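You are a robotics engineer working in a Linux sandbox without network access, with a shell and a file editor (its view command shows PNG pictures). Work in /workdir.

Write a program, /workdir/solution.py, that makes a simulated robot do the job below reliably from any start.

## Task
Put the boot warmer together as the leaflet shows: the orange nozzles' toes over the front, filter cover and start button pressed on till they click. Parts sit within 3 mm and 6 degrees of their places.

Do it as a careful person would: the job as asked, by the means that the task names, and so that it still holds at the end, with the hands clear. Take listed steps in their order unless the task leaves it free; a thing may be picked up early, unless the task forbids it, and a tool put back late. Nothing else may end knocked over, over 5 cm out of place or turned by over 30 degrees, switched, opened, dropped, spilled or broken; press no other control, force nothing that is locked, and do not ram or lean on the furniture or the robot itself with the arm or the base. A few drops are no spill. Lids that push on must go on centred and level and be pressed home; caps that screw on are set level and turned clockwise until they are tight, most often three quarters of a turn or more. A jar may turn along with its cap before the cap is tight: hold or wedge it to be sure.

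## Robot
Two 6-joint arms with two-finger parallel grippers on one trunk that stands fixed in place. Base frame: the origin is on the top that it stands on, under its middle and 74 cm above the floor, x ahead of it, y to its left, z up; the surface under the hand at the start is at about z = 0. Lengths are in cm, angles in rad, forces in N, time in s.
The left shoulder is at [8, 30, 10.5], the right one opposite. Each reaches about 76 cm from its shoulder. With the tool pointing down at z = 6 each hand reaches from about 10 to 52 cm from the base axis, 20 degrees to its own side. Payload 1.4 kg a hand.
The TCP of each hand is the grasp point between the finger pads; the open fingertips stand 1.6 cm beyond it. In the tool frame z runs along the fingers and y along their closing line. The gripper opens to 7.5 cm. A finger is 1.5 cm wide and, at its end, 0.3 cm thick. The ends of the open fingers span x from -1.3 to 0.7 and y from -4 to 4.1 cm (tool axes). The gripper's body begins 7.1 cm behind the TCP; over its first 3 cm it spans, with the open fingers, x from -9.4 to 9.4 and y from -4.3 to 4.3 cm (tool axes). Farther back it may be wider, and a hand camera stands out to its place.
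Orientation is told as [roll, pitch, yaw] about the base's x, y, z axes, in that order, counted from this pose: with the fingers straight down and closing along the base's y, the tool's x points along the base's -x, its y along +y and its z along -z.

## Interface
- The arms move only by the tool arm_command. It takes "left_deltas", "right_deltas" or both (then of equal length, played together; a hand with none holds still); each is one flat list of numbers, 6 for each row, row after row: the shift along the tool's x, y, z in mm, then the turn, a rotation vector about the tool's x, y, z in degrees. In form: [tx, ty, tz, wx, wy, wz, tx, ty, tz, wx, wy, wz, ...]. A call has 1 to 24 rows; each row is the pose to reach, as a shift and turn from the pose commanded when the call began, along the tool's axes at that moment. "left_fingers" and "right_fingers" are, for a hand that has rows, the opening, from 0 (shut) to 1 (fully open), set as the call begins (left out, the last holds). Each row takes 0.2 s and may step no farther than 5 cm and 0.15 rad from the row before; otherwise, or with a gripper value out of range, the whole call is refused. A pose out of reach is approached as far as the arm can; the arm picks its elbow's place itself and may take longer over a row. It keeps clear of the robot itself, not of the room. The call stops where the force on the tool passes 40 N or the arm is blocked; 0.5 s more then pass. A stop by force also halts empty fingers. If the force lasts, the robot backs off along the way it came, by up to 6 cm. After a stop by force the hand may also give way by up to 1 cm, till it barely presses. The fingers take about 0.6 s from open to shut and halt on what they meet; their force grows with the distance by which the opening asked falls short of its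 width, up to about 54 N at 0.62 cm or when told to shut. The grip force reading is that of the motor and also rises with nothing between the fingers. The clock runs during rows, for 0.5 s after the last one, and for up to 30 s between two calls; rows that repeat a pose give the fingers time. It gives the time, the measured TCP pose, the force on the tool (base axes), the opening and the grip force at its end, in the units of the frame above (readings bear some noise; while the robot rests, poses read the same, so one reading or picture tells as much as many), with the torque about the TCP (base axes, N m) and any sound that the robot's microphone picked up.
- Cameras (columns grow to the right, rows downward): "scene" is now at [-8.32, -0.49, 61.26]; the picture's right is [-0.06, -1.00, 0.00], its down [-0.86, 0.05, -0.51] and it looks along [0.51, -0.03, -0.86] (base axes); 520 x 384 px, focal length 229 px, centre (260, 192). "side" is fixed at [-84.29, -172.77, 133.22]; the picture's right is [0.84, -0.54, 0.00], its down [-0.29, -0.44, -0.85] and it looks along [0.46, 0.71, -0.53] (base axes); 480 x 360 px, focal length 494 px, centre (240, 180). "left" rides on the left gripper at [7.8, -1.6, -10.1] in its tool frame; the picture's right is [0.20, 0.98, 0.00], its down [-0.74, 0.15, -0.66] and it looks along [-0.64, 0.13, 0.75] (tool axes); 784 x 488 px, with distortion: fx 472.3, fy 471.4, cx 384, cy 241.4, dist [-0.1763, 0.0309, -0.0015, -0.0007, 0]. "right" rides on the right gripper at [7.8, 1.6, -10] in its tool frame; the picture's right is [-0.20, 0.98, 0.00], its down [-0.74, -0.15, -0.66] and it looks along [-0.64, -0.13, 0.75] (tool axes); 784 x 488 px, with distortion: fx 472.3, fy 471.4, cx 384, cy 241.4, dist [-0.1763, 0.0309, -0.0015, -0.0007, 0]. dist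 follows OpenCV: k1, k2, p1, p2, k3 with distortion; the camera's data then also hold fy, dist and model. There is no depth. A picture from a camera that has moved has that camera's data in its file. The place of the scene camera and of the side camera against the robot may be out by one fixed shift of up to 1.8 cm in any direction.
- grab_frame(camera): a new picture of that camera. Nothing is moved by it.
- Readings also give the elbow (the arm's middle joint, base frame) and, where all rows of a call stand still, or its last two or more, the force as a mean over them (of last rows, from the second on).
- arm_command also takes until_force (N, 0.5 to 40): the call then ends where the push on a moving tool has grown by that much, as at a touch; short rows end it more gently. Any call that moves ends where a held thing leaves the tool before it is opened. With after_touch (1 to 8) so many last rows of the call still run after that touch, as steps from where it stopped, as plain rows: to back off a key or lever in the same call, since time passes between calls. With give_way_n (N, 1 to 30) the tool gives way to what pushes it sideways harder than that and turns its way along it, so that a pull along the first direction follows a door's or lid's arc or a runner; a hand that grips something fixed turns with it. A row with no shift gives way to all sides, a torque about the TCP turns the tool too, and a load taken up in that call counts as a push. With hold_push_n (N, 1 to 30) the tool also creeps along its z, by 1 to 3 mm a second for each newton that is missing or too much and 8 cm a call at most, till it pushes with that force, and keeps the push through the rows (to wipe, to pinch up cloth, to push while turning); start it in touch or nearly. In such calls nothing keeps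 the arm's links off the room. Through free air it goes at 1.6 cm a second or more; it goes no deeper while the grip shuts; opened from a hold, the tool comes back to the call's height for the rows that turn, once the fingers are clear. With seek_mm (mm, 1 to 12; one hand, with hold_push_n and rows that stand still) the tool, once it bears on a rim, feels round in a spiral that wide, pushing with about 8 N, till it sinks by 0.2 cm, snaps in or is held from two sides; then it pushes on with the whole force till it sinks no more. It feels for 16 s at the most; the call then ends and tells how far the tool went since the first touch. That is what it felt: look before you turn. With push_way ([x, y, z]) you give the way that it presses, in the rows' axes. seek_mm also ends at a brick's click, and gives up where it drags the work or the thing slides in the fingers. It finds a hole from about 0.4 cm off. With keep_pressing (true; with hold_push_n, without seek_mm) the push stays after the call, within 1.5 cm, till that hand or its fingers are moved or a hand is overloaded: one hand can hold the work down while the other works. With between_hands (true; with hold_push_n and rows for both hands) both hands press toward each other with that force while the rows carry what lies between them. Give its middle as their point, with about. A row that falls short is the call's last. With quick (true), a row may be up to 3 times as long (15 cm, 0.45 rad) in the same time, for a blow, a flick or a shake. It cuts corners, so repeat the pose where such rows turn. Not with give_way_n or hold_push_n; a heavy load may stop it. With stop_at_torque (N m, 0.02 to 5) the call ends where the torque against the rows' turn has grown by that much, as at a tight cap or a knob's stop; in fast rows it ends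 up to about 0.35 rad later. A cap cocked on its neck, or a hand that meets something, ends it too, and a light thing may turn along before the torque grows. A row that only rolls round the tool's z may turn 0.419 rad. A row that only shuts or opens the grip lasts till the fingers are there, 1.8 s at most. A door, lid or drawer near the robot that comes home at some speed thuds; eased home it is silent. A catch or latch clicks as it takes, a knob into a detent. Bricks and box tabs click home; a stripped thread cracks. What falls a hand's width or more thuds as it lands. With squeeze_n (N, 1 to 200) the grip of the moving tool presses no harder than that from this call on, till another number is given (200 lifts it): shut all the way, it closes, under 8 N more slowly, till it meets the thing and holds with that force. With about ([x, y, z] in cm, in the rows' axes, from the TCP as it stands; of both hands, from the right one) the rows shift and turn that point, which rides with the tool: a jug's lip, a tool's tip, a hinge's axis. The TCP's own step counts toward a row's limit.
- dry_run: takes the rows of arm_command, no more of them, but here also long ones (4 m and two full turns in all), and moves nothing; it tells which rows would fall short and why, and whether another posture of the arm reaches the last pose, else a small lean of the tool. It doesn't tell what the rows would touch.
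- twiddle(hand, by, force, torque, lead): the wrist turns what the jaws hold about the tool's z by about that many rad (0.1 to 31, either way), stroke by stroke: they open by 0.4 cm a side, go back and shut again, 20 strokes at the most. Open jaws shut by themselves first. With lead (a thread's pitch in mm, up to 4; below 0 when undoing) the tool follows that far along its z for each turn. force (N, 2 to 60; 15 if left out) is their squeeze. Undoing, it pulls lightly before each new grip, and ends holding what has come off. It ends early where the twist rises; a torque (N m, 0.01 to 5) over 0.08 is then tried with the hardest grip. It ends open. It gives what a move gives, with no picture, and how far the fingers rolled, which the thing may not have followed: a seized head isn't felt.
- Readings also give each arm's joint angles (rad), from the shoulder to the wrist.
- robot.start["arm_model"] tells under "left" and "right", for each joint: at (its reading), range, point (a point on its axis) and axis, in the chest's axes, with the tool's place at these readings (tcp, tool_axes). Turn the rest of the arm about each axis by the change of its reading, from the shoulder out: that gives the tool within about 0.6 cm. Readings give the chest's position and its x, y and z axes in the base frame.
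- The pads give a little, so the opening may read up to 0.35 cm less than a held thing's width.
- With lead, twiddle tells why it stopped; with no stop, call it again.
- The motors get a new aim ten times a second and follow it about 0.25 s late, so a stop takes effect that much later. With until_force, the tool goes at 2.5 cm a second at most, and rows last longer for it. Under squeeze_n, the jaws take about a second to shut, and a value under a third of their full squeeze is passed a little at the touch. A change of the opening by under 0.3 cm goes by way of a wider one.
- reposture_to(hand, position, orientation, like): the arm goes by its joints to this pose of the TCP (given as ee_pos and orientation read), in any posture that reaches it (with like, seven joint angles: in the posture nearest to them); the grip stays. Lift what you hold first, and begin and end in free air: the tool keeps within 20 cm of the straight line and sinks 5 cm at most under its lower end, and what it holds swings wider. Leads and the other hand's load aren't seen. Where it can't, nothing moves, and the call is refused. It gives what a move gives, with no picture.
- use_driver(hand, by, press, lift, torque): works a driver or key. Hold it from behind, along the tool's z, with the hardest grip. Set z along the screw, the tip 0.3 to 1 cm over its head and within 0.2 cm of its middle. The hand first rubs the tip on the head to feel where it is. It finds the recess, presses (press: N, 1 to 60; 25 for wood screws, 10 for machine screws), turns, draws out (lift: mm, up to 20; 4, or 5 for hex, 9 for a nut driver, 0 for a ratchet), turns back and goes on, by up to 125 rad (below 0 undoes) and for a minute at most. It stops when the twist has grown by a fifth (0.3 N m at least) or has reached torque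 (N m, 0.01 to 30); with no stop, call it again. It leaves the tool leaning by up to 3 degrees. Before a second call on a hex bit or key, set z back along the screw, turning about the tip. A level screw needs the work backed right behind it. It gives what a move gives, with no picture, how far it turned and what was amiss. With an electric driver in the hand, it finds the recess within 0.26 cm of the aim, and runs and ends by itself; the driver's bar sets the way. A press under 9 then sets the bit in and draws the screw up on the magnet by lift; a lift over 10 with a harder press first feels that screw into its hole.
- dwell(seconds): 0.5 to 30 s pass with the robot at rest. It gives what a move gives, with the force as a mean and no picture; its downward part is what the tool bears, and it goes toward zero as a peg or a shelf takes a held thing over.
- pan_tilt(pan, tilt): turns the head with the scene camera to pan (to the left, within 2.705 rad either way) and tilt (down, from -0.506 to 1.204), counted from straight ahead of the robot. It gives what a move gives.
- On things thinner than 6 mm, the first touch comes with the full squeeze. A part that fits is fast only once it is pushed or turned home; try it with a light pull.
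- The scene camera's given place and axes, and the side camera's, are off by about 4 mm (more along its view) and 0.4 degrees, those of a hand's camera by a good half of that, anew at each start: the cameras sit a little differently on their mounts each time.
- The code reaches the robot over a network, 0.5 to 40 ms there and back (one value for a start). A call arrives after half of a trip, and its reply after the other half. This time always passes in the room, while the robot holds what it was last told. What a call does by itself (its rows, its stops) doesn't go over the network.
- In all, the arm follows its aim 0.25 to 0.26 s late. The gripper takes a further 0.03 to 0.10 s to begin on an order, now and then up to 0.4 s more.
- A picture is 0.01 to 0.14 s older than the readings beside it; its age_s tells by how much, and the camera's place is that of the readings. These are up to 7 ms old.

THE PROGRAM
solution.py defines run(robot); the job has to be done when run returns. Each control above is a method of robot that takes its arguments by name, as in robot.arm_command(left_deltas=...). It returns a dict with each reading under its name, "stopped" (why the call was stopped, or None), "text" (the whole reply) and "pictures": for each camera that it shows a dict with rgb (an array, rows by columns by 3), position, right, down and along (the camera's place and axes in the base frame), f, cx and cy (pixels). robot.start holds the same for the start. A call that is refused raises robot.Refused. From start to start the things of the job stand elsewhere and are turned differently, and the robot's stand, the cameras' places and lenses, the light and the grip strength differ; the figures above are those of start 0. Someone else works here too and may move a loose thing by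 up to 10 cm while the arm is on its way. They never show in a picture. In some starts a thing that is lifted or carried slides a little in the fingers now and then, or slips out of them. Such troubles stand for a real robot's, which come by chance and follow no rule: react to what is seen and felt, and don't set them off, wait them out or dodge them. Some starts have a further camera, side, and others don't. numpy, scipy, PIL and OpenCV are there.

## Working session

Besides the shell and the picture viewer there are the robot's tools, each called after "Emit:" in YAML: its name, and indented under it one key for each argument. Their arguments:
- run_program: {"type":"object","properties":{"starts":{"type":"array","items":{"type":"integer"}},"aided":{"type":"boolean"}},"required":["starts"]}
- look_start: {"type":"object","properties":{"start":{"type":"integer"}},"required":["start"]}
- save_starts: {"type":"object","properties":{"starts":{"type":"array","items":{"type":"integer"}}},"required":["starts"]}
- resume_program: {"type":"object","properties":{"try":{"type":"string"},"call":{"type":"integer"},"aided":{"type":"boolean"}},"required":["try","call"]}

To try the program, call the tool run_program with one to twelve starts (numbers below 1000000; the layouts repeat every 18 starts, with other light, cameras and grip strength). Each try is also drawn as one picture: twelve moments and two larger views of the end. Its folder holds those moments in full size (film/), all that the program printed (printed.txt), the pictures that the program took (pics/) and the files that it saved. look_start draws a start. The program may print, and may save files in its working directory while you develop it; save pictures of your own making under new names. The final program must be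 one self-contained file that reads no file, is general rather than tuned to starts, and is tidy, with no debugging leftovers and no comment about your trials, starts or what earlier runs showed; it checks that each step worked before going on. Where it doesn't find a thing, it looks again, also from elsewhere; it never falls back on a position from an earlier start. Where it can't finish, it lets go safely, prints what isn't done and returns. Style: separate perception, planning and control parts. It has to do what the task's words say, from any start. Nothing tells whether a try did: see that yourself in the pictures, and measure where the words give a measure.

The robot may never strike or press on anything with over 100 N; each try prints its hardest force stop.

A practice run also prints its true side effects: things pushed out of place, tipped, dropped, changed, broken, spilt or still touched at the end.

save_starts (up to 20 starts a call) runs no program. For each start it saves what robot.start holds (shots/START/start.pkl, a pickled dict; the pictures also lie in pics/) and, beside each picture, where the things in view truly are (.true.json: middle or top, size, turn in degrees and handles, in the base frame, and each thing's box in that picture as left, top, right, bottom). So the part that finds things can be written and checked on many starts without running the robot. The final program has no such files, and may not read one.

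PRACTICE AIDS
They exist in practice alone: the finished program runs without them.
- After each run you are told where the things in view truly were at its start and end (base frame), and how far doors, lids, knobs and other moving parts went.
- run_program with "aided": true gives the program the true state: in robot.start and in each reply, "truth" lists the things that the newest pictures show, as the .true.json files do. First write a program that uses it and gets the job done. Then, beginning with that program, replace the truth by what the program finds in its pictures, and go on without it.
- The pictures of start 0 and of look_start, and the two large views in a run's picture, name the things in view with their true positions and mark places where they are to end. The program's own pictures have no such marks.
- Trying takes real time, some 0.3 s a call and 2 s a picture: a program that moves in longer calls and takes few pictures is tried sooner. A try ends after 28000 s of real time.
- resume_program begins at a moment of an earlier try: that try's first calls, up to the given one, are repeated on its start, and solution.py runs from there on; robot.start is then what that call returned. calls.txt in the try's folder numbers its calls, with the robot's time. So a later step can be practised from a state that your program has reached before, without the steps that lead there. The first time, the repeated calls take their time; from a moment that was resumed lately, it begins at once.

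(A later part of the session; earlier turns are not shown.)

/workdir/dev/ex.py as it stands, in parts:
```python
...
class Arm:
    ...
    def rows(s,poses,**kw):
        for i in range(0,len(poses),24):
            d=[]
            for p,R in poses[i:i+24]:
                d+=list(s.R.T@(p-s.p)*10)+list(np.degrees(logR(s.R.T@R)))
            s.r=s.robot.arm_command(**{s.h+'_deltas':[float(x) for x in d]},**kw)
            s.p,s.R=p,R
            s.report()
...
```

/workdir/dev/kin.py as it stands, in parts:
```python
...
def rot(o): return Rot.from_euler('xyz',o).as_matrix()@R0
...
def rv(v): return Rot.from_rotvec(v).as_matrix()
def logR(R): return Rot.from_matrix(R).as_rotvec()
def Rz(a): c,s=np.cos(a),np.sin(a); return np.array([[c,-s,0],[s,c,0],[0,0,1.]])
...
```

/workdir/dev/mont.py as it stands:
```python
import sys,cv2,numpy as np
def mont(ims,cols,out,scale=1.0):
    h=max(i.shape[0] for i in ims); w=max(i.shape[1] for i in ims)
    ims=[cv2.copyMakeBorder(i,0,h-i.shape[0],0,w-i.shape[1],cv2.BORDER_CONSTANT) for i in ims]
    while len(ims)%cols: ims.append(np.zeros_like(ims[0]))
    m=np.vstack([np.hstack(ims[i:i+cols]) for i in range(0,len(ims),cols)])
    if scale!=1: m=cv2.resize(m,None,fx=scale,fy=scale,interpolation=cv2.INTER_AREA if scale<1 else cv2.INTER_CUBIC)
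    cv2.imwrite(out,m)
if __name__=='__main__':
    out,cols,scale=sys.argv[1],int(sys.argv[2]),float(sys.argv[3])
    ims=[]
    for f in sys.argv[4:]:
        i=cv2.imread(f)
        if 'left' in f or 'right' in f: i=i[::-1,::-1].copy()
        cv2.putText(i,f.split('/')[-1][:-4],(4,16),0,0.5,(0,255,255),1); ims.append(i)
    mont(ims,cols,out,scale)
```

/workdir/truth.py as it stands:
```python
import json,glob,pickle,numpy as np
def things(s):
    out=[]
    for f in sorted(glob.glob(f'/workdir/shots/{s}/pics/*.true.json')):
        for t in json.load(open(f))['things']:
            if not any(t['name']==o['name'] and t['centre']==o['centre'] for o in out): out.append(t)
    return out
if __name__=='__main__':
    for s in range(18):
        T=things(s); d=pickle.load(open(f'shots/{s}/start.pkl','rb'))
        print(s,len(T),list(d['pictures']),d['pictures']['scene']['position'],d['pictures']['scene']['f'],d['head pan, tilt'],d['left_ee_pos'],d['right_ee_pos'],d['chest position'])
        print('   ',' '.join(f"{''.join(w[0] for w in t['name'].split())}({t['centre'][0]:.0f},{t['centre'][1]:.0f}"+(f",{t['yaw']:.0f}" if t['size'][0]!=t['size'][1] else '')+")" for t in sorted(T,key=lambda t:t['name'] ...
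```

View /workdir/v/a.png

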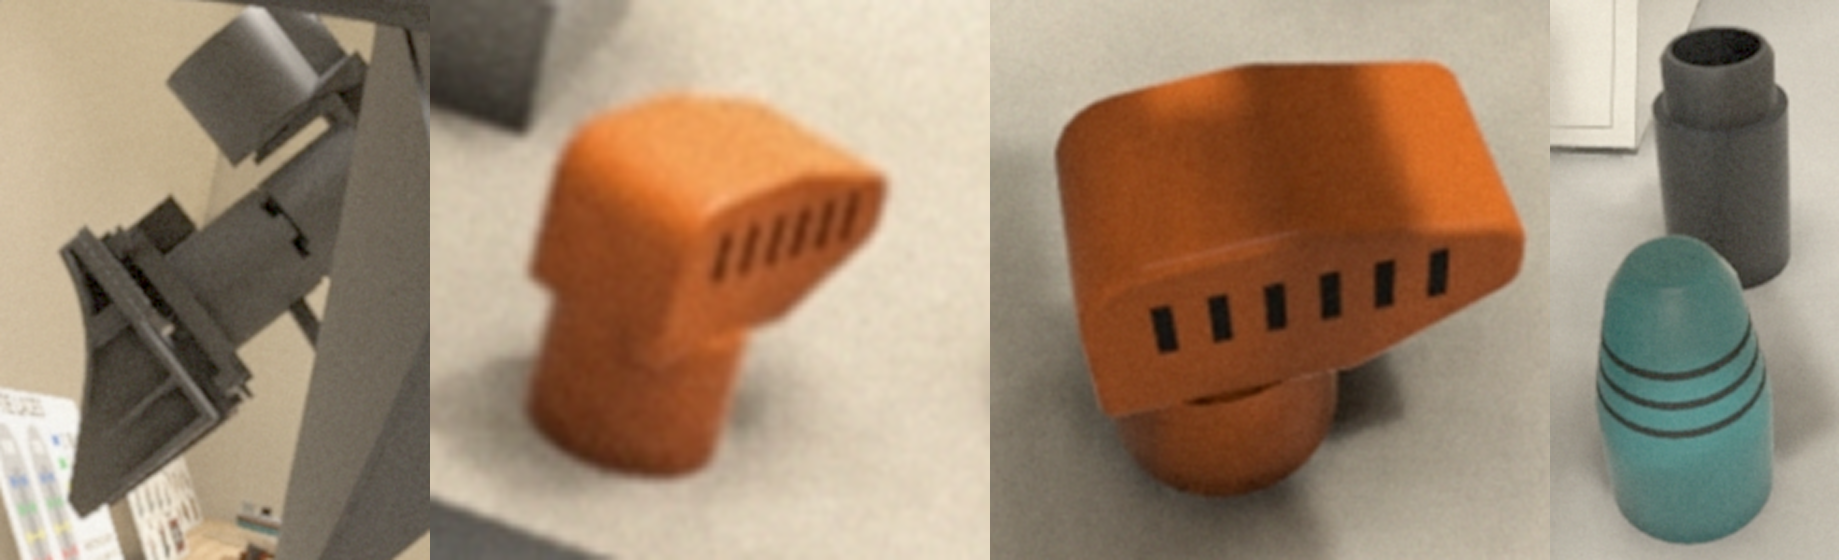

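```bash
cd /workdir/dev; cat > vis.py <<'E'
import numpy as np, cv2
from scipy.spatial import ConvexHull
from kin import *
def pose(R=np.eye(3),p=(0,0,0)):
    T=np.eye(4);T[:3,:3]=R;T[:3,3]=p;return T
def inv(T): return pose(T[:3,:3].T,-T[:3,:3].T@T[:3,3])
def apply(T,X): return X@T[:3,:3].T+T[:3,3]
def twist(x,c=np.zeros(3)):
    R=rv(x[3:]); return pose(R,x[:3]+c-R@c)
def ring(r,z,x=0,y=0,n=40):
    a=np.arange(n)*2*np.pi/n
    return np.c_[x+r*np.cos(a),y+r*np.sin(a),np.full(n,z)]
def lathe(profile,x=0,y=0,n=40): return np.vstack([ring(r,z,x,y,n) for r,z in profile])
def box(x,y,z): return np.array([(a,b,c) for a in x for b in y for c in z],float)
def rounded(X,r,n=3):
    a=(np.arange(4*n)+.5)*np.pi/2/n; e=(np.arange(2*n)+.5)*np.pi/2/n-np.pi/2
    S=np.array([(np.cos(u)*np.cos(v),np.sin(u)*np.cos(v),np.sin(v)) for u in a for v in e]); S/=np.abs(S).max(0)
    return (X[:,None]+r*S).reshape(-1,3)
def samples(a,b,gap):
    L=np.linalg.norm(b-a,axis=1); n=np.maximum(1,np.round(L/gap)).astype(int)
    i=np.repeat(np.arange(len(a)),n); t=(np.arange(len(i))-np.repeat(np.cumsum(n)-n,n)+.5)/n[i]
    return i,a[i]+(b-a)[i]*t[:,None],((b-a)/n[:,None])[i]
class Shape:
    """Convex pieces plus drawn marks."""
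    def __init__(s,pieces,marks=(),gap=0.3):
        s.planes,s.balls,s.hulls,rows=[],[],[],[]
        for k,(X,sharp) in enumerate(pieces):
            H=ConvexHull(X); N=H.equations[:,:3]
            s.hulls.append(X[H.vertices])
            s.planes.append(np.unique(H.equations.round(4),axis=0))
            c=(X.min(0)+X.max(0))/2; s.balls.append((c,np.linalg.norm(X-c,axis=1).max()))
            f,j=np.nonzero(H.neighbors>np.arange(len(N))[:,None]); g=H.neighbors[f,j]
            cos=(N[f]*N[g]).sum(1); keep=cos<0.99999; f,j,g,cos=f[keep],j[keep],g[keep],cos[keep]
            i,P,T=samples(X[H.simplices[f,(j+1)%3]],X[H.simplices[f,(j+2)%3]],gap)
            rows.append((P,T,N[f][i],N[g][i],((cos<0.5)&sharp)[i],np.full(len(i),k),np.zeros(len(i))))
        for X,N,k,sign in marks:
            i,P,T=samples(X,np.roll(X,-1,0),gap)
            N=np.broadcast_to(N,X.shape)[i]
            rows.append((P,T,N,N,np.ones(len(i),bool),np.full(len(i),k),np.full(len(i),sign)))
        s.P,s.T,s.N1,s.N2,s.crease,s.piece,s.sign=(np.concatenate(c) for c in zip(*rows))
    def outline(s,eye):
        d=eye-s.P; d/=np.linalg.norm(d,axis=1,keepdims=True)
        a,b=(d*s.N1).sum(1),(d*s.N2).sum(1)
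        sil=(a>0)!=(b>0)
        return np.nonzero(sil|(s.crease&(np.maximum(a,b)>0.12)))[0]
    def hides(s,eye,X,own=None,grow=-0.03):
        d=X-eye; dd=(d*d).sum(1); out=np.zeros(len(X),bool)
        for k,(E,(c,r)) in enumerate(zip(s.planes,s.balls)):
            t=np.clip(d@(c-eye)/dd,0,1)
            near=(((d*t[:,None]+eye-c)**2).sum(1)<(r+max(grow,0))**2)&~out
            if own is not None: near&=own!=k
            if not near.any(): continue
            num=-(E[:,:3]@eye+E[:,3]-grow); den=d[near]@E[:,:3].T
            t=num/np.where(np.abs(den)<1e-9,1e-9,den)
            out[near]=np.where(den<0,t,0).max(1).clip(0)<np.where(den>=0,t,1).min(1).clip(None,1)
        return out
UP=np.array([0,0,1.])
G=dict(H=5.0,Hb=0.3,br=0.4,bx=15.,by=9.,sp=7.4,sy=4.4,sr=1.62,sh=7.2,st=0.5,srt=1.42,sri=1.27,
 kx0=-11.7,kx1=-2.5,ky0=-7.,ky1=-2.4,kz=6.5,w1x=-9.4,w1y=-4.7,w1r=1.77,w2x=-4.95,w2y=-4.7,w2r=1.32,px=9.4,py=-5.1,pr=0.4,pz=6.0,
 tr=2.,tneck=2.2,nr=1.62,nt=0.5,nrt=1.42,nri=1.27,gh=10.3,bh=7.3,
 er0=2.,ez1=2.9,er2=1.45,ez2=5.6,er3=1.05,ez3=6.5,er4=0.6,ez4=6.8,es0=3.3,es1=3.95,es2=4.6,
 on=2.9,ow=1.8,oy0=2.,oz0=2.9,oy1=2.,oz1=5.4,oy2=1.3,oz2=6.1,oy3=-1.2,oz3=6.4,oy4=-4.6,oz4=5.4,oy5=-4.5,oz5=4.3,oy6=-1.8,oz6=2.9,
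 fr=1.6,fh=3.2,cr=1.2,ch=3.2,ur=1.4,uh=1.7,ub=0.25,vx=4.95,vy=2.65,vz=3.8,vs=0.95,vw=0.17,vl=1.7,ax=14.,ay=2.8,az=1.6,at=0.2,af=0.2,ar=1.8,ap=7.4)
def shapes(g,names=None):
    g=type('g',(),g); S={}
    def base():
        xs=[g.sp*(i-1.5) for i in range(4)]; r=g.br
        pieces=[(rounded(box((r-g.bx,g.bx-r),(r-g.by,g.by-r),(g.Hb+r,g.H-r)),r),False),(box((g.kx0,g.kx1),(g.ky0,g.ky1),(g.H,g.kz)),True),(lathe([(g.pr,g.H),(g.pr,g.pz)],g.px,g.py,16),True)]
        pieces+=[(lathe([(g.sr,g.H),(g.sr,g.sh-g.st),(g.srt,g.sh)],x,g.sy),False) for x in xs]
        marks=[(ring(g.w1r,g.kz,g.w1x,g.w1y),UP,1,1),(ring(g.w2r,g.kz,g.w2x,g.w2y),UP,1,1)]+[(ring(g.sri,g.sh,x,g.sy),UP,3+i,1) for i,x in enumerate(xs)]
        return Shape(pieces,marks)
    def tube(h):
        return Shape([(lathe([(g.tr,0),(g.tr,h-g.tneck)]),False),(lathe([(g.nr,h-g.tneck),(g.nr,h-g.nt),(g.nrt,h)]),False)],[(ring(g.nri,h),UP,1,1)])
    def teal():
        pr=[(g.er0,0),(g.er0,g.ez1),(g.er2,g.ez2),(g.er3,g.ez3),(g.er4,g.ez4)]
        marks=[]
        for z in (g.es0,g.es1,g.es2):
            for dz,sg in ((-.09,-1),(.09,1)):
                X=ring(np.interp(z+dz,[b for a,b in pr],[a for a,b in pr]),z+dz); N=X*[1,1,0]; N=N/np.linalg.norm(N,axis=1,keepdims=True)+[0,0,.2]
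                marks.append((X,N,0,-sg))
        return Shape([(lathe(pr),False)],marks)
    def orange():
        pr=[(getattr(g,f'oy{i}'),getattr(g,f'oz{i}')) for i in range(7)]
        return Shape([(lathe([(2,0),(2,g.on)]),False),(np.array([(x,y,z) for y,z in pr for x in(-g.ow,g.ow)]),False)])
    def cover():
        marks=[(np.array([(x-g.vw,-g.vl,g.vz),(x+g.vw,-g.vl,g.vz),(x+g.vw,g.vl,g.vz),(x-g.vw,g.vl,g.vz)]),UP,0,1) for x in (np.arange(8)-3.5)*g.vs]
        return Shape([(box((-g.vx,g.vx),(-g.vy,g.vy),(0,g.vz)),True)],marks)
    def pan():
        x,y,z,t=g.ax,g.ay,g.az,g.at
        pieces=[box((-x,x),(-y,y),(0,g.af))]+[box((-x,x),(s*y,s*(y-t)),(0,z)) for s in(1,-1)]+[box((s*x,s*(x-t)),(-y,y),(0,z)) for s in(1,-1)]
        return Shape([(p,False) for p in pieces],[(ring(g.ar,g.af,g.ap*(i-1.5)),UP,0,0) for i in range(4)])
    F=dict(base=base,grey=lambda:tube(g.gh),black=lambda:tube(g.bh),teal=teal,orange=orange,cover=cover,pan=pan,
      filter=lambda:Shape([(lathe([(g.fr,0),(g.fr,g.fh)]),True)]),cedar=lambda:Shape([(lathe([(g.cr,0),(g.cr,g.ch)]),True)]),
      button=lambda:Shape([(lathe([(g.ur,0),(g.ur,g.uh-g.ub),(g.ur-g.ub,g.uh)]),False)]))
    return {k:f() for k,f in F.items() if names is None or k in names}
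KIND={'boot warmer base':'base','drip pan':'pan','long grey tube':'grey','short black tube':'black','orange boot nozzle':'orange','teal glove nozzle':'teal','air filter':'filter','cedar cartridge':'cedar','filter cover':'cover','start button':'button'}
def finger(s):
    tip=[(0.7,0,1.5),(-0.8,0,1.7),(0.7,0.25,1.5),(-0.8,0.25,1.7),(0.7,0.7,-1),(0.7,0,-1),(-2.2,0,-1.2),(-2.2,0.7,-1.2)]
    root=tip[4:]+[(0.7,2.4,-5.3),(0.7,2.4,-7.1),(0.7,0,-7.1),(-6.5,0,-7.1),(-6.5,2.4,-7.1)]
    plate=box((-4,0.8),(-3.9 if s<0 else 0,2.3),(-7.6,-6.4 if s<0 else -7.0))
    return Shape([(np.array(X)*[1,s,1],False) for X in(tip,root,plate)])
FINGERS={s:finger(s) for s in(1,-1)}
class View:
    def __init__(s,pic):
        s.rgb=pic['rgb']; s.h,s.w=s.rgb.shape[:2]
        s.f=np.array([pic['f'],pic.get('fy',pic['f'])]); s.c=np.array([pic['cx'],pic['cy']]); s.k=np.array(pic.get('dist',np.zeros(5)))
        s.T=pose(Rot.from_matrix(np.array([pic['right'],pic['down'],pic['along']]).T).as_matrix(),pic['position'])
        s.img=np.log(s.rgb.astype(np.float32)+40)
        s.smooth=cv2.GaussianBlur(s.img,(0,0),0.7); s.maps={}
    def project(s,X):
        z=np.maximum(X[...,2],1e-3); x,y=X[...,0]/z,X[...,1]/z
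        r=np.minimum(x*x+y*y,2.0); k=s.k; m=1+r*(k[0]+r*(k[1]+r*k[4]))
        return np.stack([x*m+2*k[2]*x*y+k[3]*(r+2*x*x),y*m+k[2]*(r+2*y*y)+2*k[3]*x*y],-1)*s.f+s.c
    def inside(s,u,m=3): return (u[...,0]>m)&(u[...,0]<s.w-1-m)&(u[...,1]>m)&(u[...,1]<s.h-1-m)
    def oriented(s,blur):
        if not s.maps:
            im=cv2.GaussianBlur(s.img,(0,0),1.1)
            gx,gy=cv2.Sobel(im,-1,1,0,scale=1/8),cv2.Sobel(im,-1,0,1,scale=1/8)
            k=np.argmax(gx*gx+gy*gy,2)[...,None]; gx,gy=np.take_along_axis(gx,k,2)[...,0],np.take_along_axis(gy,k,2)[...,0]
            m=gx*gx+gy*gy; a=np.arctan2(gy,gx); m=m/(m+0.02**2)
            s.maps[0]=np.stack([m*(np.cos(a-b*np.pi/8)**2)**6 for b in range(8)],-1).astype(np.float32)
            s.maps[0]-=s.maps[0].mean(2,keepdims=True)*0.7
        if blur not in s.maps: s.maps[blur]=cv2.GaussianBlur(s.maps[0],(0,0),blur)
        return s.maps[blur]
    def edges(s,u,n,sign,reach):
        o=np.arange(-reach-1.5,reach+1.6,0.5); t=n[:,::-1]*[1,-1]; prof=0
        for a in(-1.5,0,1.5):
            m=(u[:,None]+n[:,None]*o[:,None]+a*t[:,None]).astype(np.float32)
            prof=prof+cv2.remap(s.smooth,m[...,0],m[...,1],cv2.INTER_LINEAR,borderMode=cv2.BORDER_REPLICATE)/3
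        d=prof[:,2:]-prof[:,:-2]; g=np.sqrt((d*d).mean(2))
        a,b,c=g[:,:-2],g[:,1:-1],g[:,2:]
        peak=(b>a)&(b>=c)&(d.sum(2)[:,1:-1]*sign[:,None]>=0)
        return o[2:-2]+0.25*(a-c)/np.minimum(a-2*b+c,-1e-9)*peak,b*peak
def visible(view,cam,bodies,masks=(),use=None):
    """bodies: list of (shape, pose). returns per-sample body index, sample index"""
    B,I,X=[],[],[]; ci=inv(cam)
    for b,(S,T) in enumerate(bodies):
        if use is not None and b not in use: continue
        i=S.outline(apply(inv(T),cam[:3,3])); x=apply(T,S.P[i]); xc=apply(ci,x)
        ok=(xc[:,2]>2)&view.inside(view.project(xc))&(np.hypot(xc[:,0],xc[:,1])<1.35*xc[:,2])
        B.append(np.full(ok.sum(),b));I.append(i[ok]);X.append(x[ok])
    B,I,X=np.concatenate(B),np.concatenate(I),np.vstack(X); ok=np.ones(len(B),bool)
    for b,(S,T) in enumerate(bodies):
        own=np.full(len(B),-1); own[B==b]=S.piece[I[B==b]]; Ti=inv(T)
        ok&=~S.hides(apply(Ti,cam[:3,3]),apply(Ti,X),own)
    for S,T,g in masks:
        Ti=inv(T); ok&=~S.hides(apply(Ti,cam[:3,3]),apply(Ti,X),None,g)
    return B[ok],I[ok]
def gather(bodies,B,I):
    X=np.zeros((len(B),3));D=X.copy();sg=np.zeros(len(B))
    for b in np.unique(B):
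        S,T=bodies[b];m=B==b;X[m]=apply(T,S.P[I[m]]);D[m]=S.T[I[m]]@T[:3,:3].T;sg[m]=S.sign[I[m]]
    return X,D,sg
def image(view,cam,X,D):
    ci=inv(cam);u=view.project(apply(ci,X));t=(view.project(apply(ci,X+D*0.05))-u)*20
    L=np.linalg.norm(t,axis=1)+1e-9
    return u,np.c_[-t[:,1],t[:,0]]/L[:,None],L
def search(view,cam,X,D,cov,c,rng,n=1500,rounds=((8,.03),(5,.05),(3,.05),(2,.05),(1.2,.05))):
    """cross-entropy search over a twist of the points about c"""
    u,nr,L=image(view,cam,X,D); w=np.minimum(L,8)
    k=rng.choice(len(X),min(len(X),350),replace=False,p=w/w.sum()); X,nr=X[k],nr[k]
    bins=np.round(np.arctan2(nr[:,1],nr[:,0])*8/np.pi).astype(int)%8
    ci=inv(cam); mean=np.zeros(6); C=cov; W=np.linalg.pinv(cov)
    for blur,frac in rounds:
        x=rng.multivariate_normal(mean,C,n,method='eigh'); x[0]=mean
        R=Rot.from_rotvec(x[:,3:]).as_matrix()
        Y=(X-c)@(ci[:3,:3]@R).transpose(0,2,1)+apply(ci,x[:,:3]+c)[:,None]
        u=view.project(Y); ok=view.inside(u,0); u=np.where(ok[...,None],u+.5,0).astype(int)
        sc=(view.oriented(blur)[u[...,1],u[...,0],bins]*ok).mean(1)*blur-0.003*((x@W)*x).sum(1)
        best=np.argsort(-sc)[:int(n*frac)]; mean=x[best[:max(5,len(best)//3)]].mean(0); C=np.cov(x[best].T)*1.2+cov*1e-4
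    return mean
def measure(view,u,n,sg,sigma):
    o,g=view.edges(u,n,sg,np.ceil(min(2.5*sigma+1,14)))
    w=g*g/(g*g+0.02**2)*np.sqrt(np.minimum(g,0.12)/0.12)*np.exp(-0.5*(o/sigma)**2)
    k=w.argmax(1); i=np.arange(len(u))
    return o[i,k],w[i,k]
def jac(view,cam,X,n,c):
    ci=inv(cam);Xc=apply(ci,X);u=view.project(Xc)
    g=np.stack([((view.project(Xc+ci[:3,k]*1e-3)-u)*n).sum(1)*1e3 for k in range(3)],1)
    return np.c_[g,np.cross(X-c,g)]
def draw(view,cam,bodies,masks=(),gamma=0.6):
    B,I=visible(view,cam,bodies,masks);X,D,sg=gather(bodies,B,I);u,n,L=image(view,cam,X,D)
    o,w=measure(view,u,n,sg,1.5)
    im=cv2.resize(((view.rgb[...,::-1]/255.)**gamma*255).astype('uint8'),None,fx=2,fy=2,interpolation=cv2.INTER_CUBIC)
    for p,a,b in zip(u,o,w): cv2.circle(im,tuple(np.round((p*2+.5)*4).astype(int)),5,(0,255,0) if b>0.2 and abs(a)<1 else (0,0,255),-1,cv2.LINE_AA,2)
    return im[::-1,::-1].copy() if view.k.any() else im
def finger_masks(tool,opening,g=0.45): return [(FINGERS[s],tool@pose(p=(0,s*opening/2,0)),g) for s in(1,-1)]
E
cat > ba0.py <<'E'
import pickle,sys,time
sys.path.insert(0,'/workdir')
from vis import *
from truth import things
from mont import mont
def world(st):
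    out=[]
    for t in things(st):
        k=KIND[t['name']];T=pose(Rz(np.radians(t['yaw'])),(t['centre'][0],t['centre'][1],0))
        if k=='orange': T=T@pose(p=(0,1.3,0))
        out.append((k,T))
    return out
def load(run):
    out=[]
    for h in('left','right'):
        for e in pickle.load(open(f'/workdir/runs/{run}/log_{h}.pkl','rb')):
            if e['tag'] in('base','part','tubes','orange','pan','filter','teal','cover'):
                r=e['r'];out.append(dict(h=h,view=View(e['pic']),tool=pose(rot(r[h+'_orientation']),r[h+'_ee_pos']),r=r,cmd=e['cmd'],run=run))
    return out
def fitcam(e,bodies,rng):
    v=e['view'];cam=v.T.copy();rel=inv(v.T)@e['tool'];c=e['tool'][:3,3]
    cov=np.diag([.5]*3+[.045]*3)**2
    B,I=visible(v,cam,bodies,finger_masks(cam@rel,7.5));X,D,sg=gather(bodies,B,I)
    cam=inv(twist(search(v,cam,X,D,cov,c,rng),c))@cam
    for sigma in(4,3,2,2,1.5,1.5):
        B,I=visible(v,cam,bodies,finger_masks(cam@rel,7.5));X,D,sg=gather(bodies,B,I);u,n,L=image(v,cam,X,D)
        o,w=measure(v,u,n,sg,sigma);J=jac(v,cam,X,n,c);w=w*np.minimum(L,8)/8
        cam=inv(twist(np.linalg.solve(J.T@(J*w[:,None])+np.linalg.inv(cov),J.T@(w*o)),c))@cam
    e['cam']=cam;e['rel']=rel
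    return (w*(abs(o)<1.5)).sum()/(np.minimum(L,8)/8).sum()
if __name__=='__main__':
    S=shapes(G);W=world(7);bodies=[(S[k],T) for k,T in W];rng=np.random.default_rng(0)
    E=load('005_start7')+load('006_start7');out=[]
    for i,e in enumerate(E):
        t=time.time();sc=fitcam(e,bodies,rng);T=e['cam']@e['rel'];e['view'].maps={}
        print(i,e['h'][0],f'{sc:.2f}',np.round(T[:3,3]-e['tool'][:3,3],1),np.round(np.degrees(logR(T[:3,:3]@e['tool'][:3,:3].T)),1),end=' | ' if i%2==0 else '\n')
    print(time.time()-t)
    pickle.dump([(e['cam'],e['rel']) for e in E],open('cams0.pkl','wb'))
    mont([draw(E[i]['view'],E[i]['cam'],bodies,finger_masks(E[i]['cam']@E[i]['rel'],7.5)) for i in(2,23,28,38)],2,'/workdir/v/a.png',0.55)
E
python3 ba0.py
```

```text
0 l 0.55 [-0.1  2.  -0.5] [ 2.8  2.6 -1.1] | 1 l 0.52 [-0.   1.7 -0.8] [ 4.   2.9 -0.7]
2 l 0.51 [-0.2  1.5 -0.1] [ 2.9  2.7 -1.1] | 3 l 0.48 [ 0.2  2.  -0. ] [ 3.9  3.6 -0.6]
4 l 0.52 [-0.   1.9 -0.8] [ 3.  4. -1.] | 5 l 0.54 [-0.1  1.5 -1.1] [ 4.   2.6 -0.6]
6 l 0.46 [ 0.4  1.5 -0.9] [ 3.5  4.3 -0.8] | 7 l 0.52 [ 0.3  1.3 -0.9] [ 4.1  3.  -0.6]
8 l 0.52 [ 0.7  2.3 -1.1] [ 4.6  1.6 -0.6] | 9 l 0.49 [-0.   0.8 -1. ] [ 2.6  3.5 -0.7]
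10 l 0.55 [-0.1  2.  -0.5] [ 2.8  2.5 -1. ] | 11 l 0.46 [-0.4  1.3 -0.2] [ 1.9  3.1 -1.2]
12 l 0.50 [ 0.1  1.8 -0.6] [ 4.6  2.5 -0.9] | 13 r 0.59 [ 0.2  0.1 -0.1] [ 0.7 -0.5  2.7]
14 r 0.57 [-0.1  0.2 -0.2] [ 0.  -0.9  2.6] | 15 r 0.54 [-0.  -0.2 -0.3] [ 0.9 -0.5  3. ]
16 r 0.54 [-0.2 -0.3 -0.3] [-0.4 -1.3  2.6] | 17 r 0.57 [0.2 0.3 0.1] [ 0.5 -0.4  2.9]
18 r 0.52 [-0.4 -0.3 -0.3] [-0.3 -0.8  2.6] | 19 r 0.48 [-0.2  0.6  0.2] [ 0.3 -0.2  3. ]
20 r 0.58 [-0.2  0.4 -0. ] [-0.6  0.1  2.6] | 21 r 0.58 [-0.5 -0.3 -0.4] [ 0.5 -2.3  2.5]
22 r 0.55 [ 0.3 -0.2 -0.3] [ 1.7 -0.2  3.1] | 23 r 0.50 [-0.1 -0.2 -0.2] [-0.4  0.1  2.5]
24 l 0.56 [-0.2 -0.9 -0.2] [-3.4  4.4 -1.4] | 25 l 0.50 [-0.4  0.4 -0.4] [-0.7  3.8 -1.1]
26 l 0.58 [ 0.   0.3 -0. ] [ 0.1  4.8 -0.6] | 27 l 0.46 [-0.5 -0.2 -0.2] [-1.1  4.2 -0.6]
28 l 0.55 [-0.3 -0.7 -0.8] [-2.4  4.7 -1.2] | 29 l 0.50 [ 0.9  2.4 -0.9] [ 5.3  1.4 -0.7]
30 r 0.45 [ 0.1 -0.1  0. ] [ 0.8 -0.4  2.3] | 31 r 0.50 [0.1 0.1 0. ] [ 1.3 -1.1  2. ]
32 r 0.57 [-0.3 -0.1 -0.1] [ 0.7 -0.7  2. ] | 33 r 0.45 [-0.5  0.   0.1] [ 1. -0.  2.]
34 r 0.46 [ 0.1  0.7 -0.1] [ 1.7 -0.8  2.5] | 35 r 0.47 [ 0.3  0.1 -0.4] [ 1.8 -0.5  2.1]
36 r 0.49 [-0.4 -0.3  0. ] [ 2.  -0.2  2.6] | 37 r 0.58 [-0.3 -0.5  0.7] [ 0.7 -0.   2.3]
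38 r 0.44 [0.3 0.4 0.2] [-0.1 -2.3  2. ] | 39 r 0.51 [ 0.5 -0.  -0. ] [0.2 0.1 2. ]
40 r 0.52 [ 0.1 -0.4 -0.1] [0.  0.4 1.6] | 0.328721284866333
```

View /workdir/v/a.png

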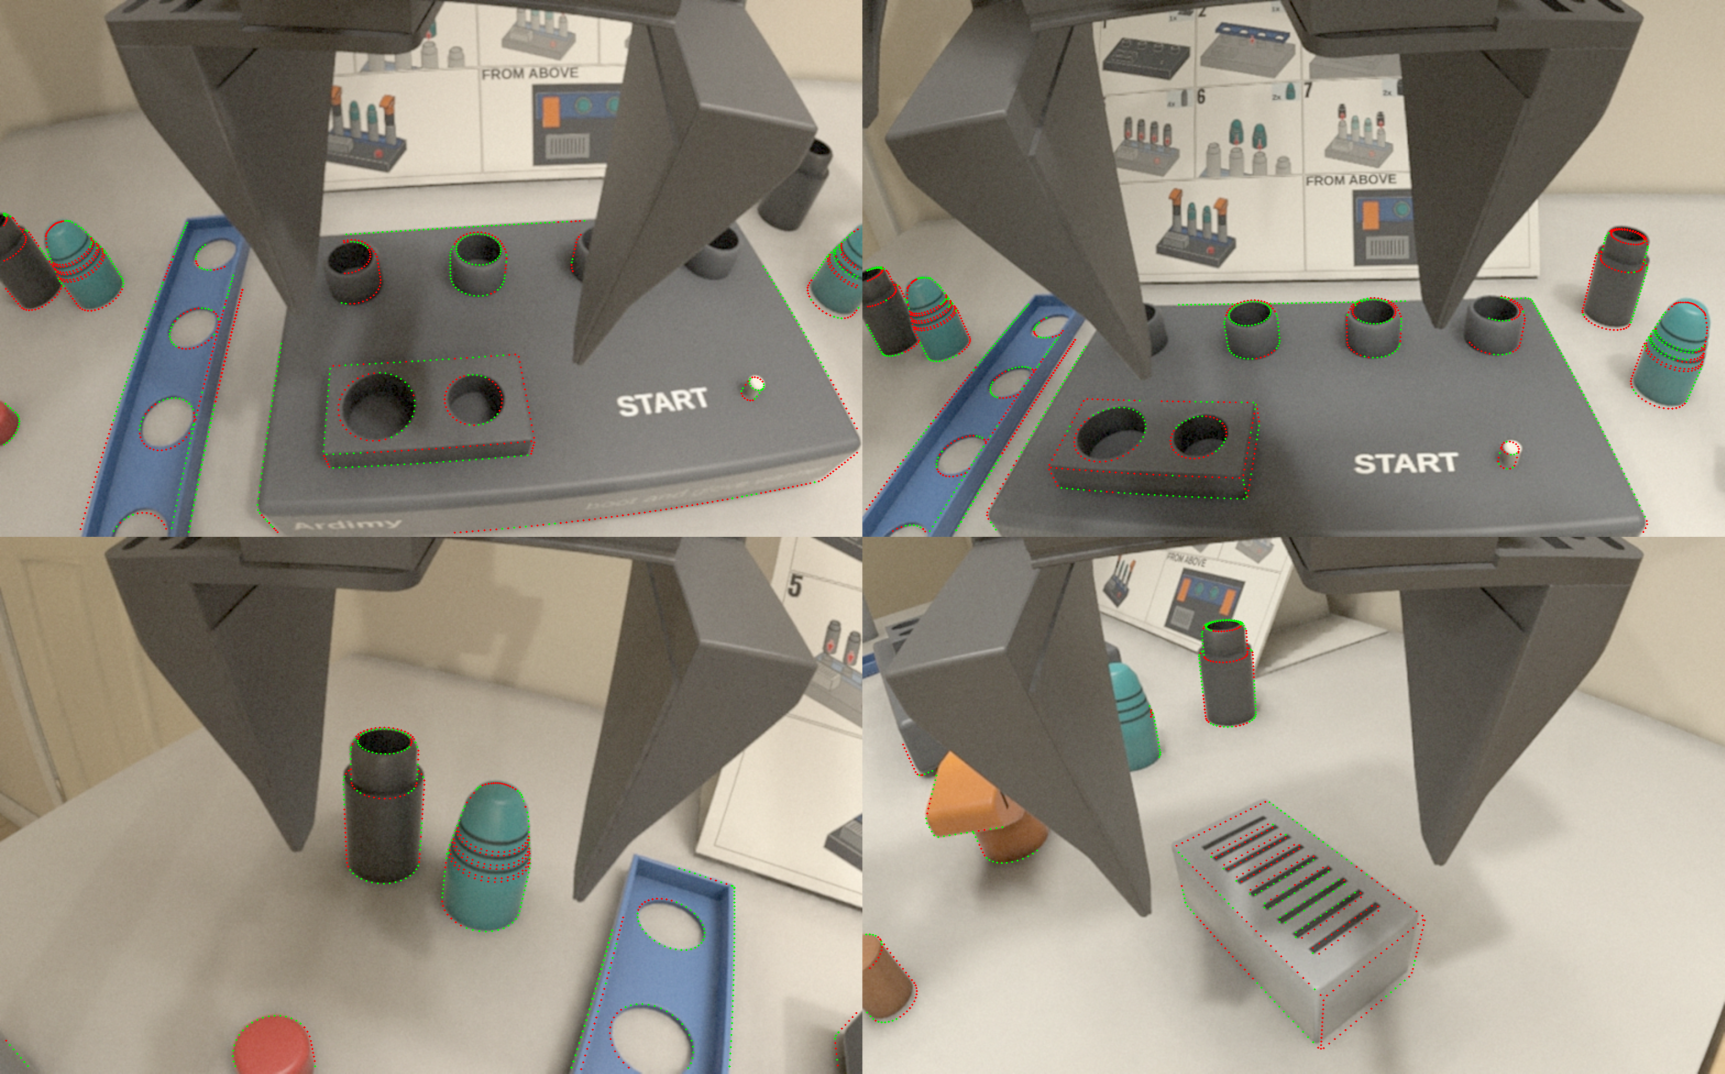

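```bash
cd /workdir/dev; cat > ba1.py <<'E'
from ba0 import *
from scipy.spatial import cKDTree
import json,os
g=dict(G); g.update(es0=3.7,es1=4.3,es2=4.9,vs=1.0,ez1=3.1)
g0=dict(g)
W=world(7);W0=[T.copy() for k,T in W]
E=load('005_start7')+load('006_start7')
for e,(c,r) in zip(E,pickle.load(open('cams0.pkl','rb'))): e['cam'],e['rel']=c,r
own={}
for k in g:
    own[k]={'H':'base','b':'base','s':'base','k':'base','w':'base','p':'base','t':'grey black','n':'grey black','g':'grey','e':'teal','o':'orange','f':'filter','c':'cedar','u':'button','v':'cover','a':'pan'}[k[0]].split()
own['bh']=['black']
fixed={'ez4'}
names=[k for k in g if k not in fixed];ng=len(names);nb=len(W);N=ng+3*nb+6*len(E)
for it,sigma in enumerate((3,3,2.5,2,2,1.5,1.5,1.2,1.2,1.2)):
    S=shapes(g);bodies=[(S[k],T) for k,T in W];dP={}
    for j,k in enumerate(names):
        S2=shapes({**g,k:g[k]+2e-3},own[k])
        for n in S2:
            d,i=cKDTree(S2[n].P).query(S[n].P);dP[j,n]=(S2[n].P[i]-S[n].P)/2e-3*(d<0.02)[:,None]
    A=np.zeros((N,N));b=np.zeros(N);tot=[];per={}
    for ie,e in enumerate(E):
        v,cam=e['view'],e['cam'];c=cam[:3,3]
        B,I=visible(v,cam,bodies,finger_masks(cam@e['rel'],7.5));X,D,sg=gather(bodies,B,I);u,n,L=image(v,cam,X,D)
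        o,w=measure(v,u,n,sg,sigma);Jc=jac(v,cam,X,n,c);l=np.minimum(L,8)/8;w=w*l
        J=np.zeros((len(B),N));J[:,ng+3*nb+6*ie:][:,:6]=Jc
        for bi,(k,T) in enumerate(W):
            m=B==bi
            if not m.any(): continue
            gr=Jc[m,:3];J[m,ng+3*bi:ng+3*bi+3]=np.c_[gr[:,:2],np.cross(X[m]-T[:3,3],gr)[:,2]]
            for j in range(ng):
                if (j,k) in dP: J[m,j]=((dP[j,k][I[m]]@T[:3,:3].T)*gr).sum(1)
            p=per.setdefault(k,np.zeros(3));p+=[((w>0.15*l)*(abs(o)<1)*l)[m].sum(),l[m].sum(),0]
        A+=J.T@(J*w[:,None]);b+=J.T@(w*o)
    for j,k in enumerate(names):
        s=0.004 if k in('bx','by') else 0.15
        A[j,j]+=1/s**2;b[j]+=(g0[k]-g[k])/s**2
    for bi,(k,T) in enumerate(W):
        d=np.r_[(W0[bi][:3,3]-T[:3,3])[:2],logR(W0[bi][:3,:3]@T[:3,:3].T)[2]];s=np.array([.03,.03,.005])*(3 if k=='orange' else 1)
        j=ng+3*bi+np.arange(3);A[j,j]+=1/s**2;b[j]+=d/s**2
    x=np.linalg.solve(A+np.eye(N)*1e-2,b)
    for j,k in enumerate(names): g[k]+=x[j]
    for bi,(k,T) in enumerate(W):
        d=x[ng+3*bi:][:3];W[bi]=(k,twist(np.r_[d[:2],0,0,0,d[2]],T[:3,3])@T)
    for ie,e in enumerate(E): e['cam']=inv(twist(x[ng+3*nb+6*ie:][:6],e['cam'][:3,3]))@e['cam']
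print({k:round(p[0]/p[1],2) for k,p in per.items()})
print(' '.join(f'{k}={v:.2f}' for k,v in g.items()))
print([(k,np.round(apply(inv(T0),T[:3,3])[:2],2).tolist()) for (k,T),T0 in zip(W,W0)])
pickle.dump((g,W,[(e['cam'],e['rel']) for e in E]),open('ba1.pkl','wb'))
S=shapes(g);bodies=[(S[k],T) for k,T in W]
D=lambda i:draw(E[i]['view'],E[i]['cam'],bodies,finger_masks(E[i]['cam']@E[i]['rel'],7.5))
mont([D(2)[400:976,200:1100],D(32)[400:976,400:1300],D(28)[330:906,400:1300],D(38)[400:976,400:1300]],2,'/workdir/v/a.png',0.9)
E
time python3 ba1.py | sed 's/np.float64//g'
```

```text
{'base': (0.89), 'pan': (0.88), 'grey': (0.89), 'orange': (0.89), 'filter': (0.84), 'cover': (0.84), 'teal': (0.94), 'black': (0.91), 'cedar': (0.9), 'button': (0.97)}
H=5.01 Hb=-0.21 br=0.70 bx=14.99 by=8.99 sp=7.22 sy=4.23 sr=1.62 sh=7.21 st=0.87 srt=1.25 sri=1.26 kx0=-11.50 kx1=-2.52 ky0=-6.99 ky1=-2.60 kz=6.74 w1x=-9.12 w1y=-4.79 w1r=1.67 w2x=-4.71 w2y=-4.79 w2r=1.26 px=9.52 py=-4.99 pr=0.41 pz=5.90 tr=1.96 tneck=1.81 nr=1.62 nt=0.49 nrt=1.25 nri=1.26 gh=10.31 bh=7.31 er0=1.96 ez1=3.20 er2=1.41 ez2=5.90 er3=0.99 ez3=6.64 er4=0.65 ez4=6.80 es0=3.68 es1=4.38 es2=5.08 on=2.91 ow=1.75 oy0=1.97 oz0=2.84 oy1=1.93 oz1=5.51 oy2=1.39 oz2=6.11 oy3=-1.22 oz3=6.29 oy4=-4.45 oz4=5.45 oy5=-4.52 oz5=4.24 oy6=-1.97 oz6=2.83 fr=1.57 fh=3.07 cr=1.19 ch=3.03 ur=1.35 uh=1.61 ub=0.08 vx=4.56 vy=2.66 vz=3.70 vs=0.91 vw=0.14 vl=1.73 ax=14.00 ay=2.83 az=1.34 at=0.29 af=0.27 ar=1.73 ap=7.23
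[('base', [0.04, -0.03]), ('pan', [0.02, 0.03]), ('grey', [0.01, -0.05]), ('grey', [0.01, 0.02]), ('grey', [0.02, 0.0]), ('grey', [0.05, -0.05]), ('black', [0.07, 0.06]), ('orange', [-0.06, -0.04]), ('teal', [-0.0, 0.03]), ('black', [-0.04, -0.04]), ('orange', [0.06, -0.13]), ('teal', [-0.11, 0.06]), ('filter', [0.04, -0.05]), ('cedar', [-0.08, 0.07]), ('cover', [-0.26, 0.04]), ('button', [-0.01, 0.07])]
real	0m12.218s
user	0m20.419s
sys	0m0.468s
```

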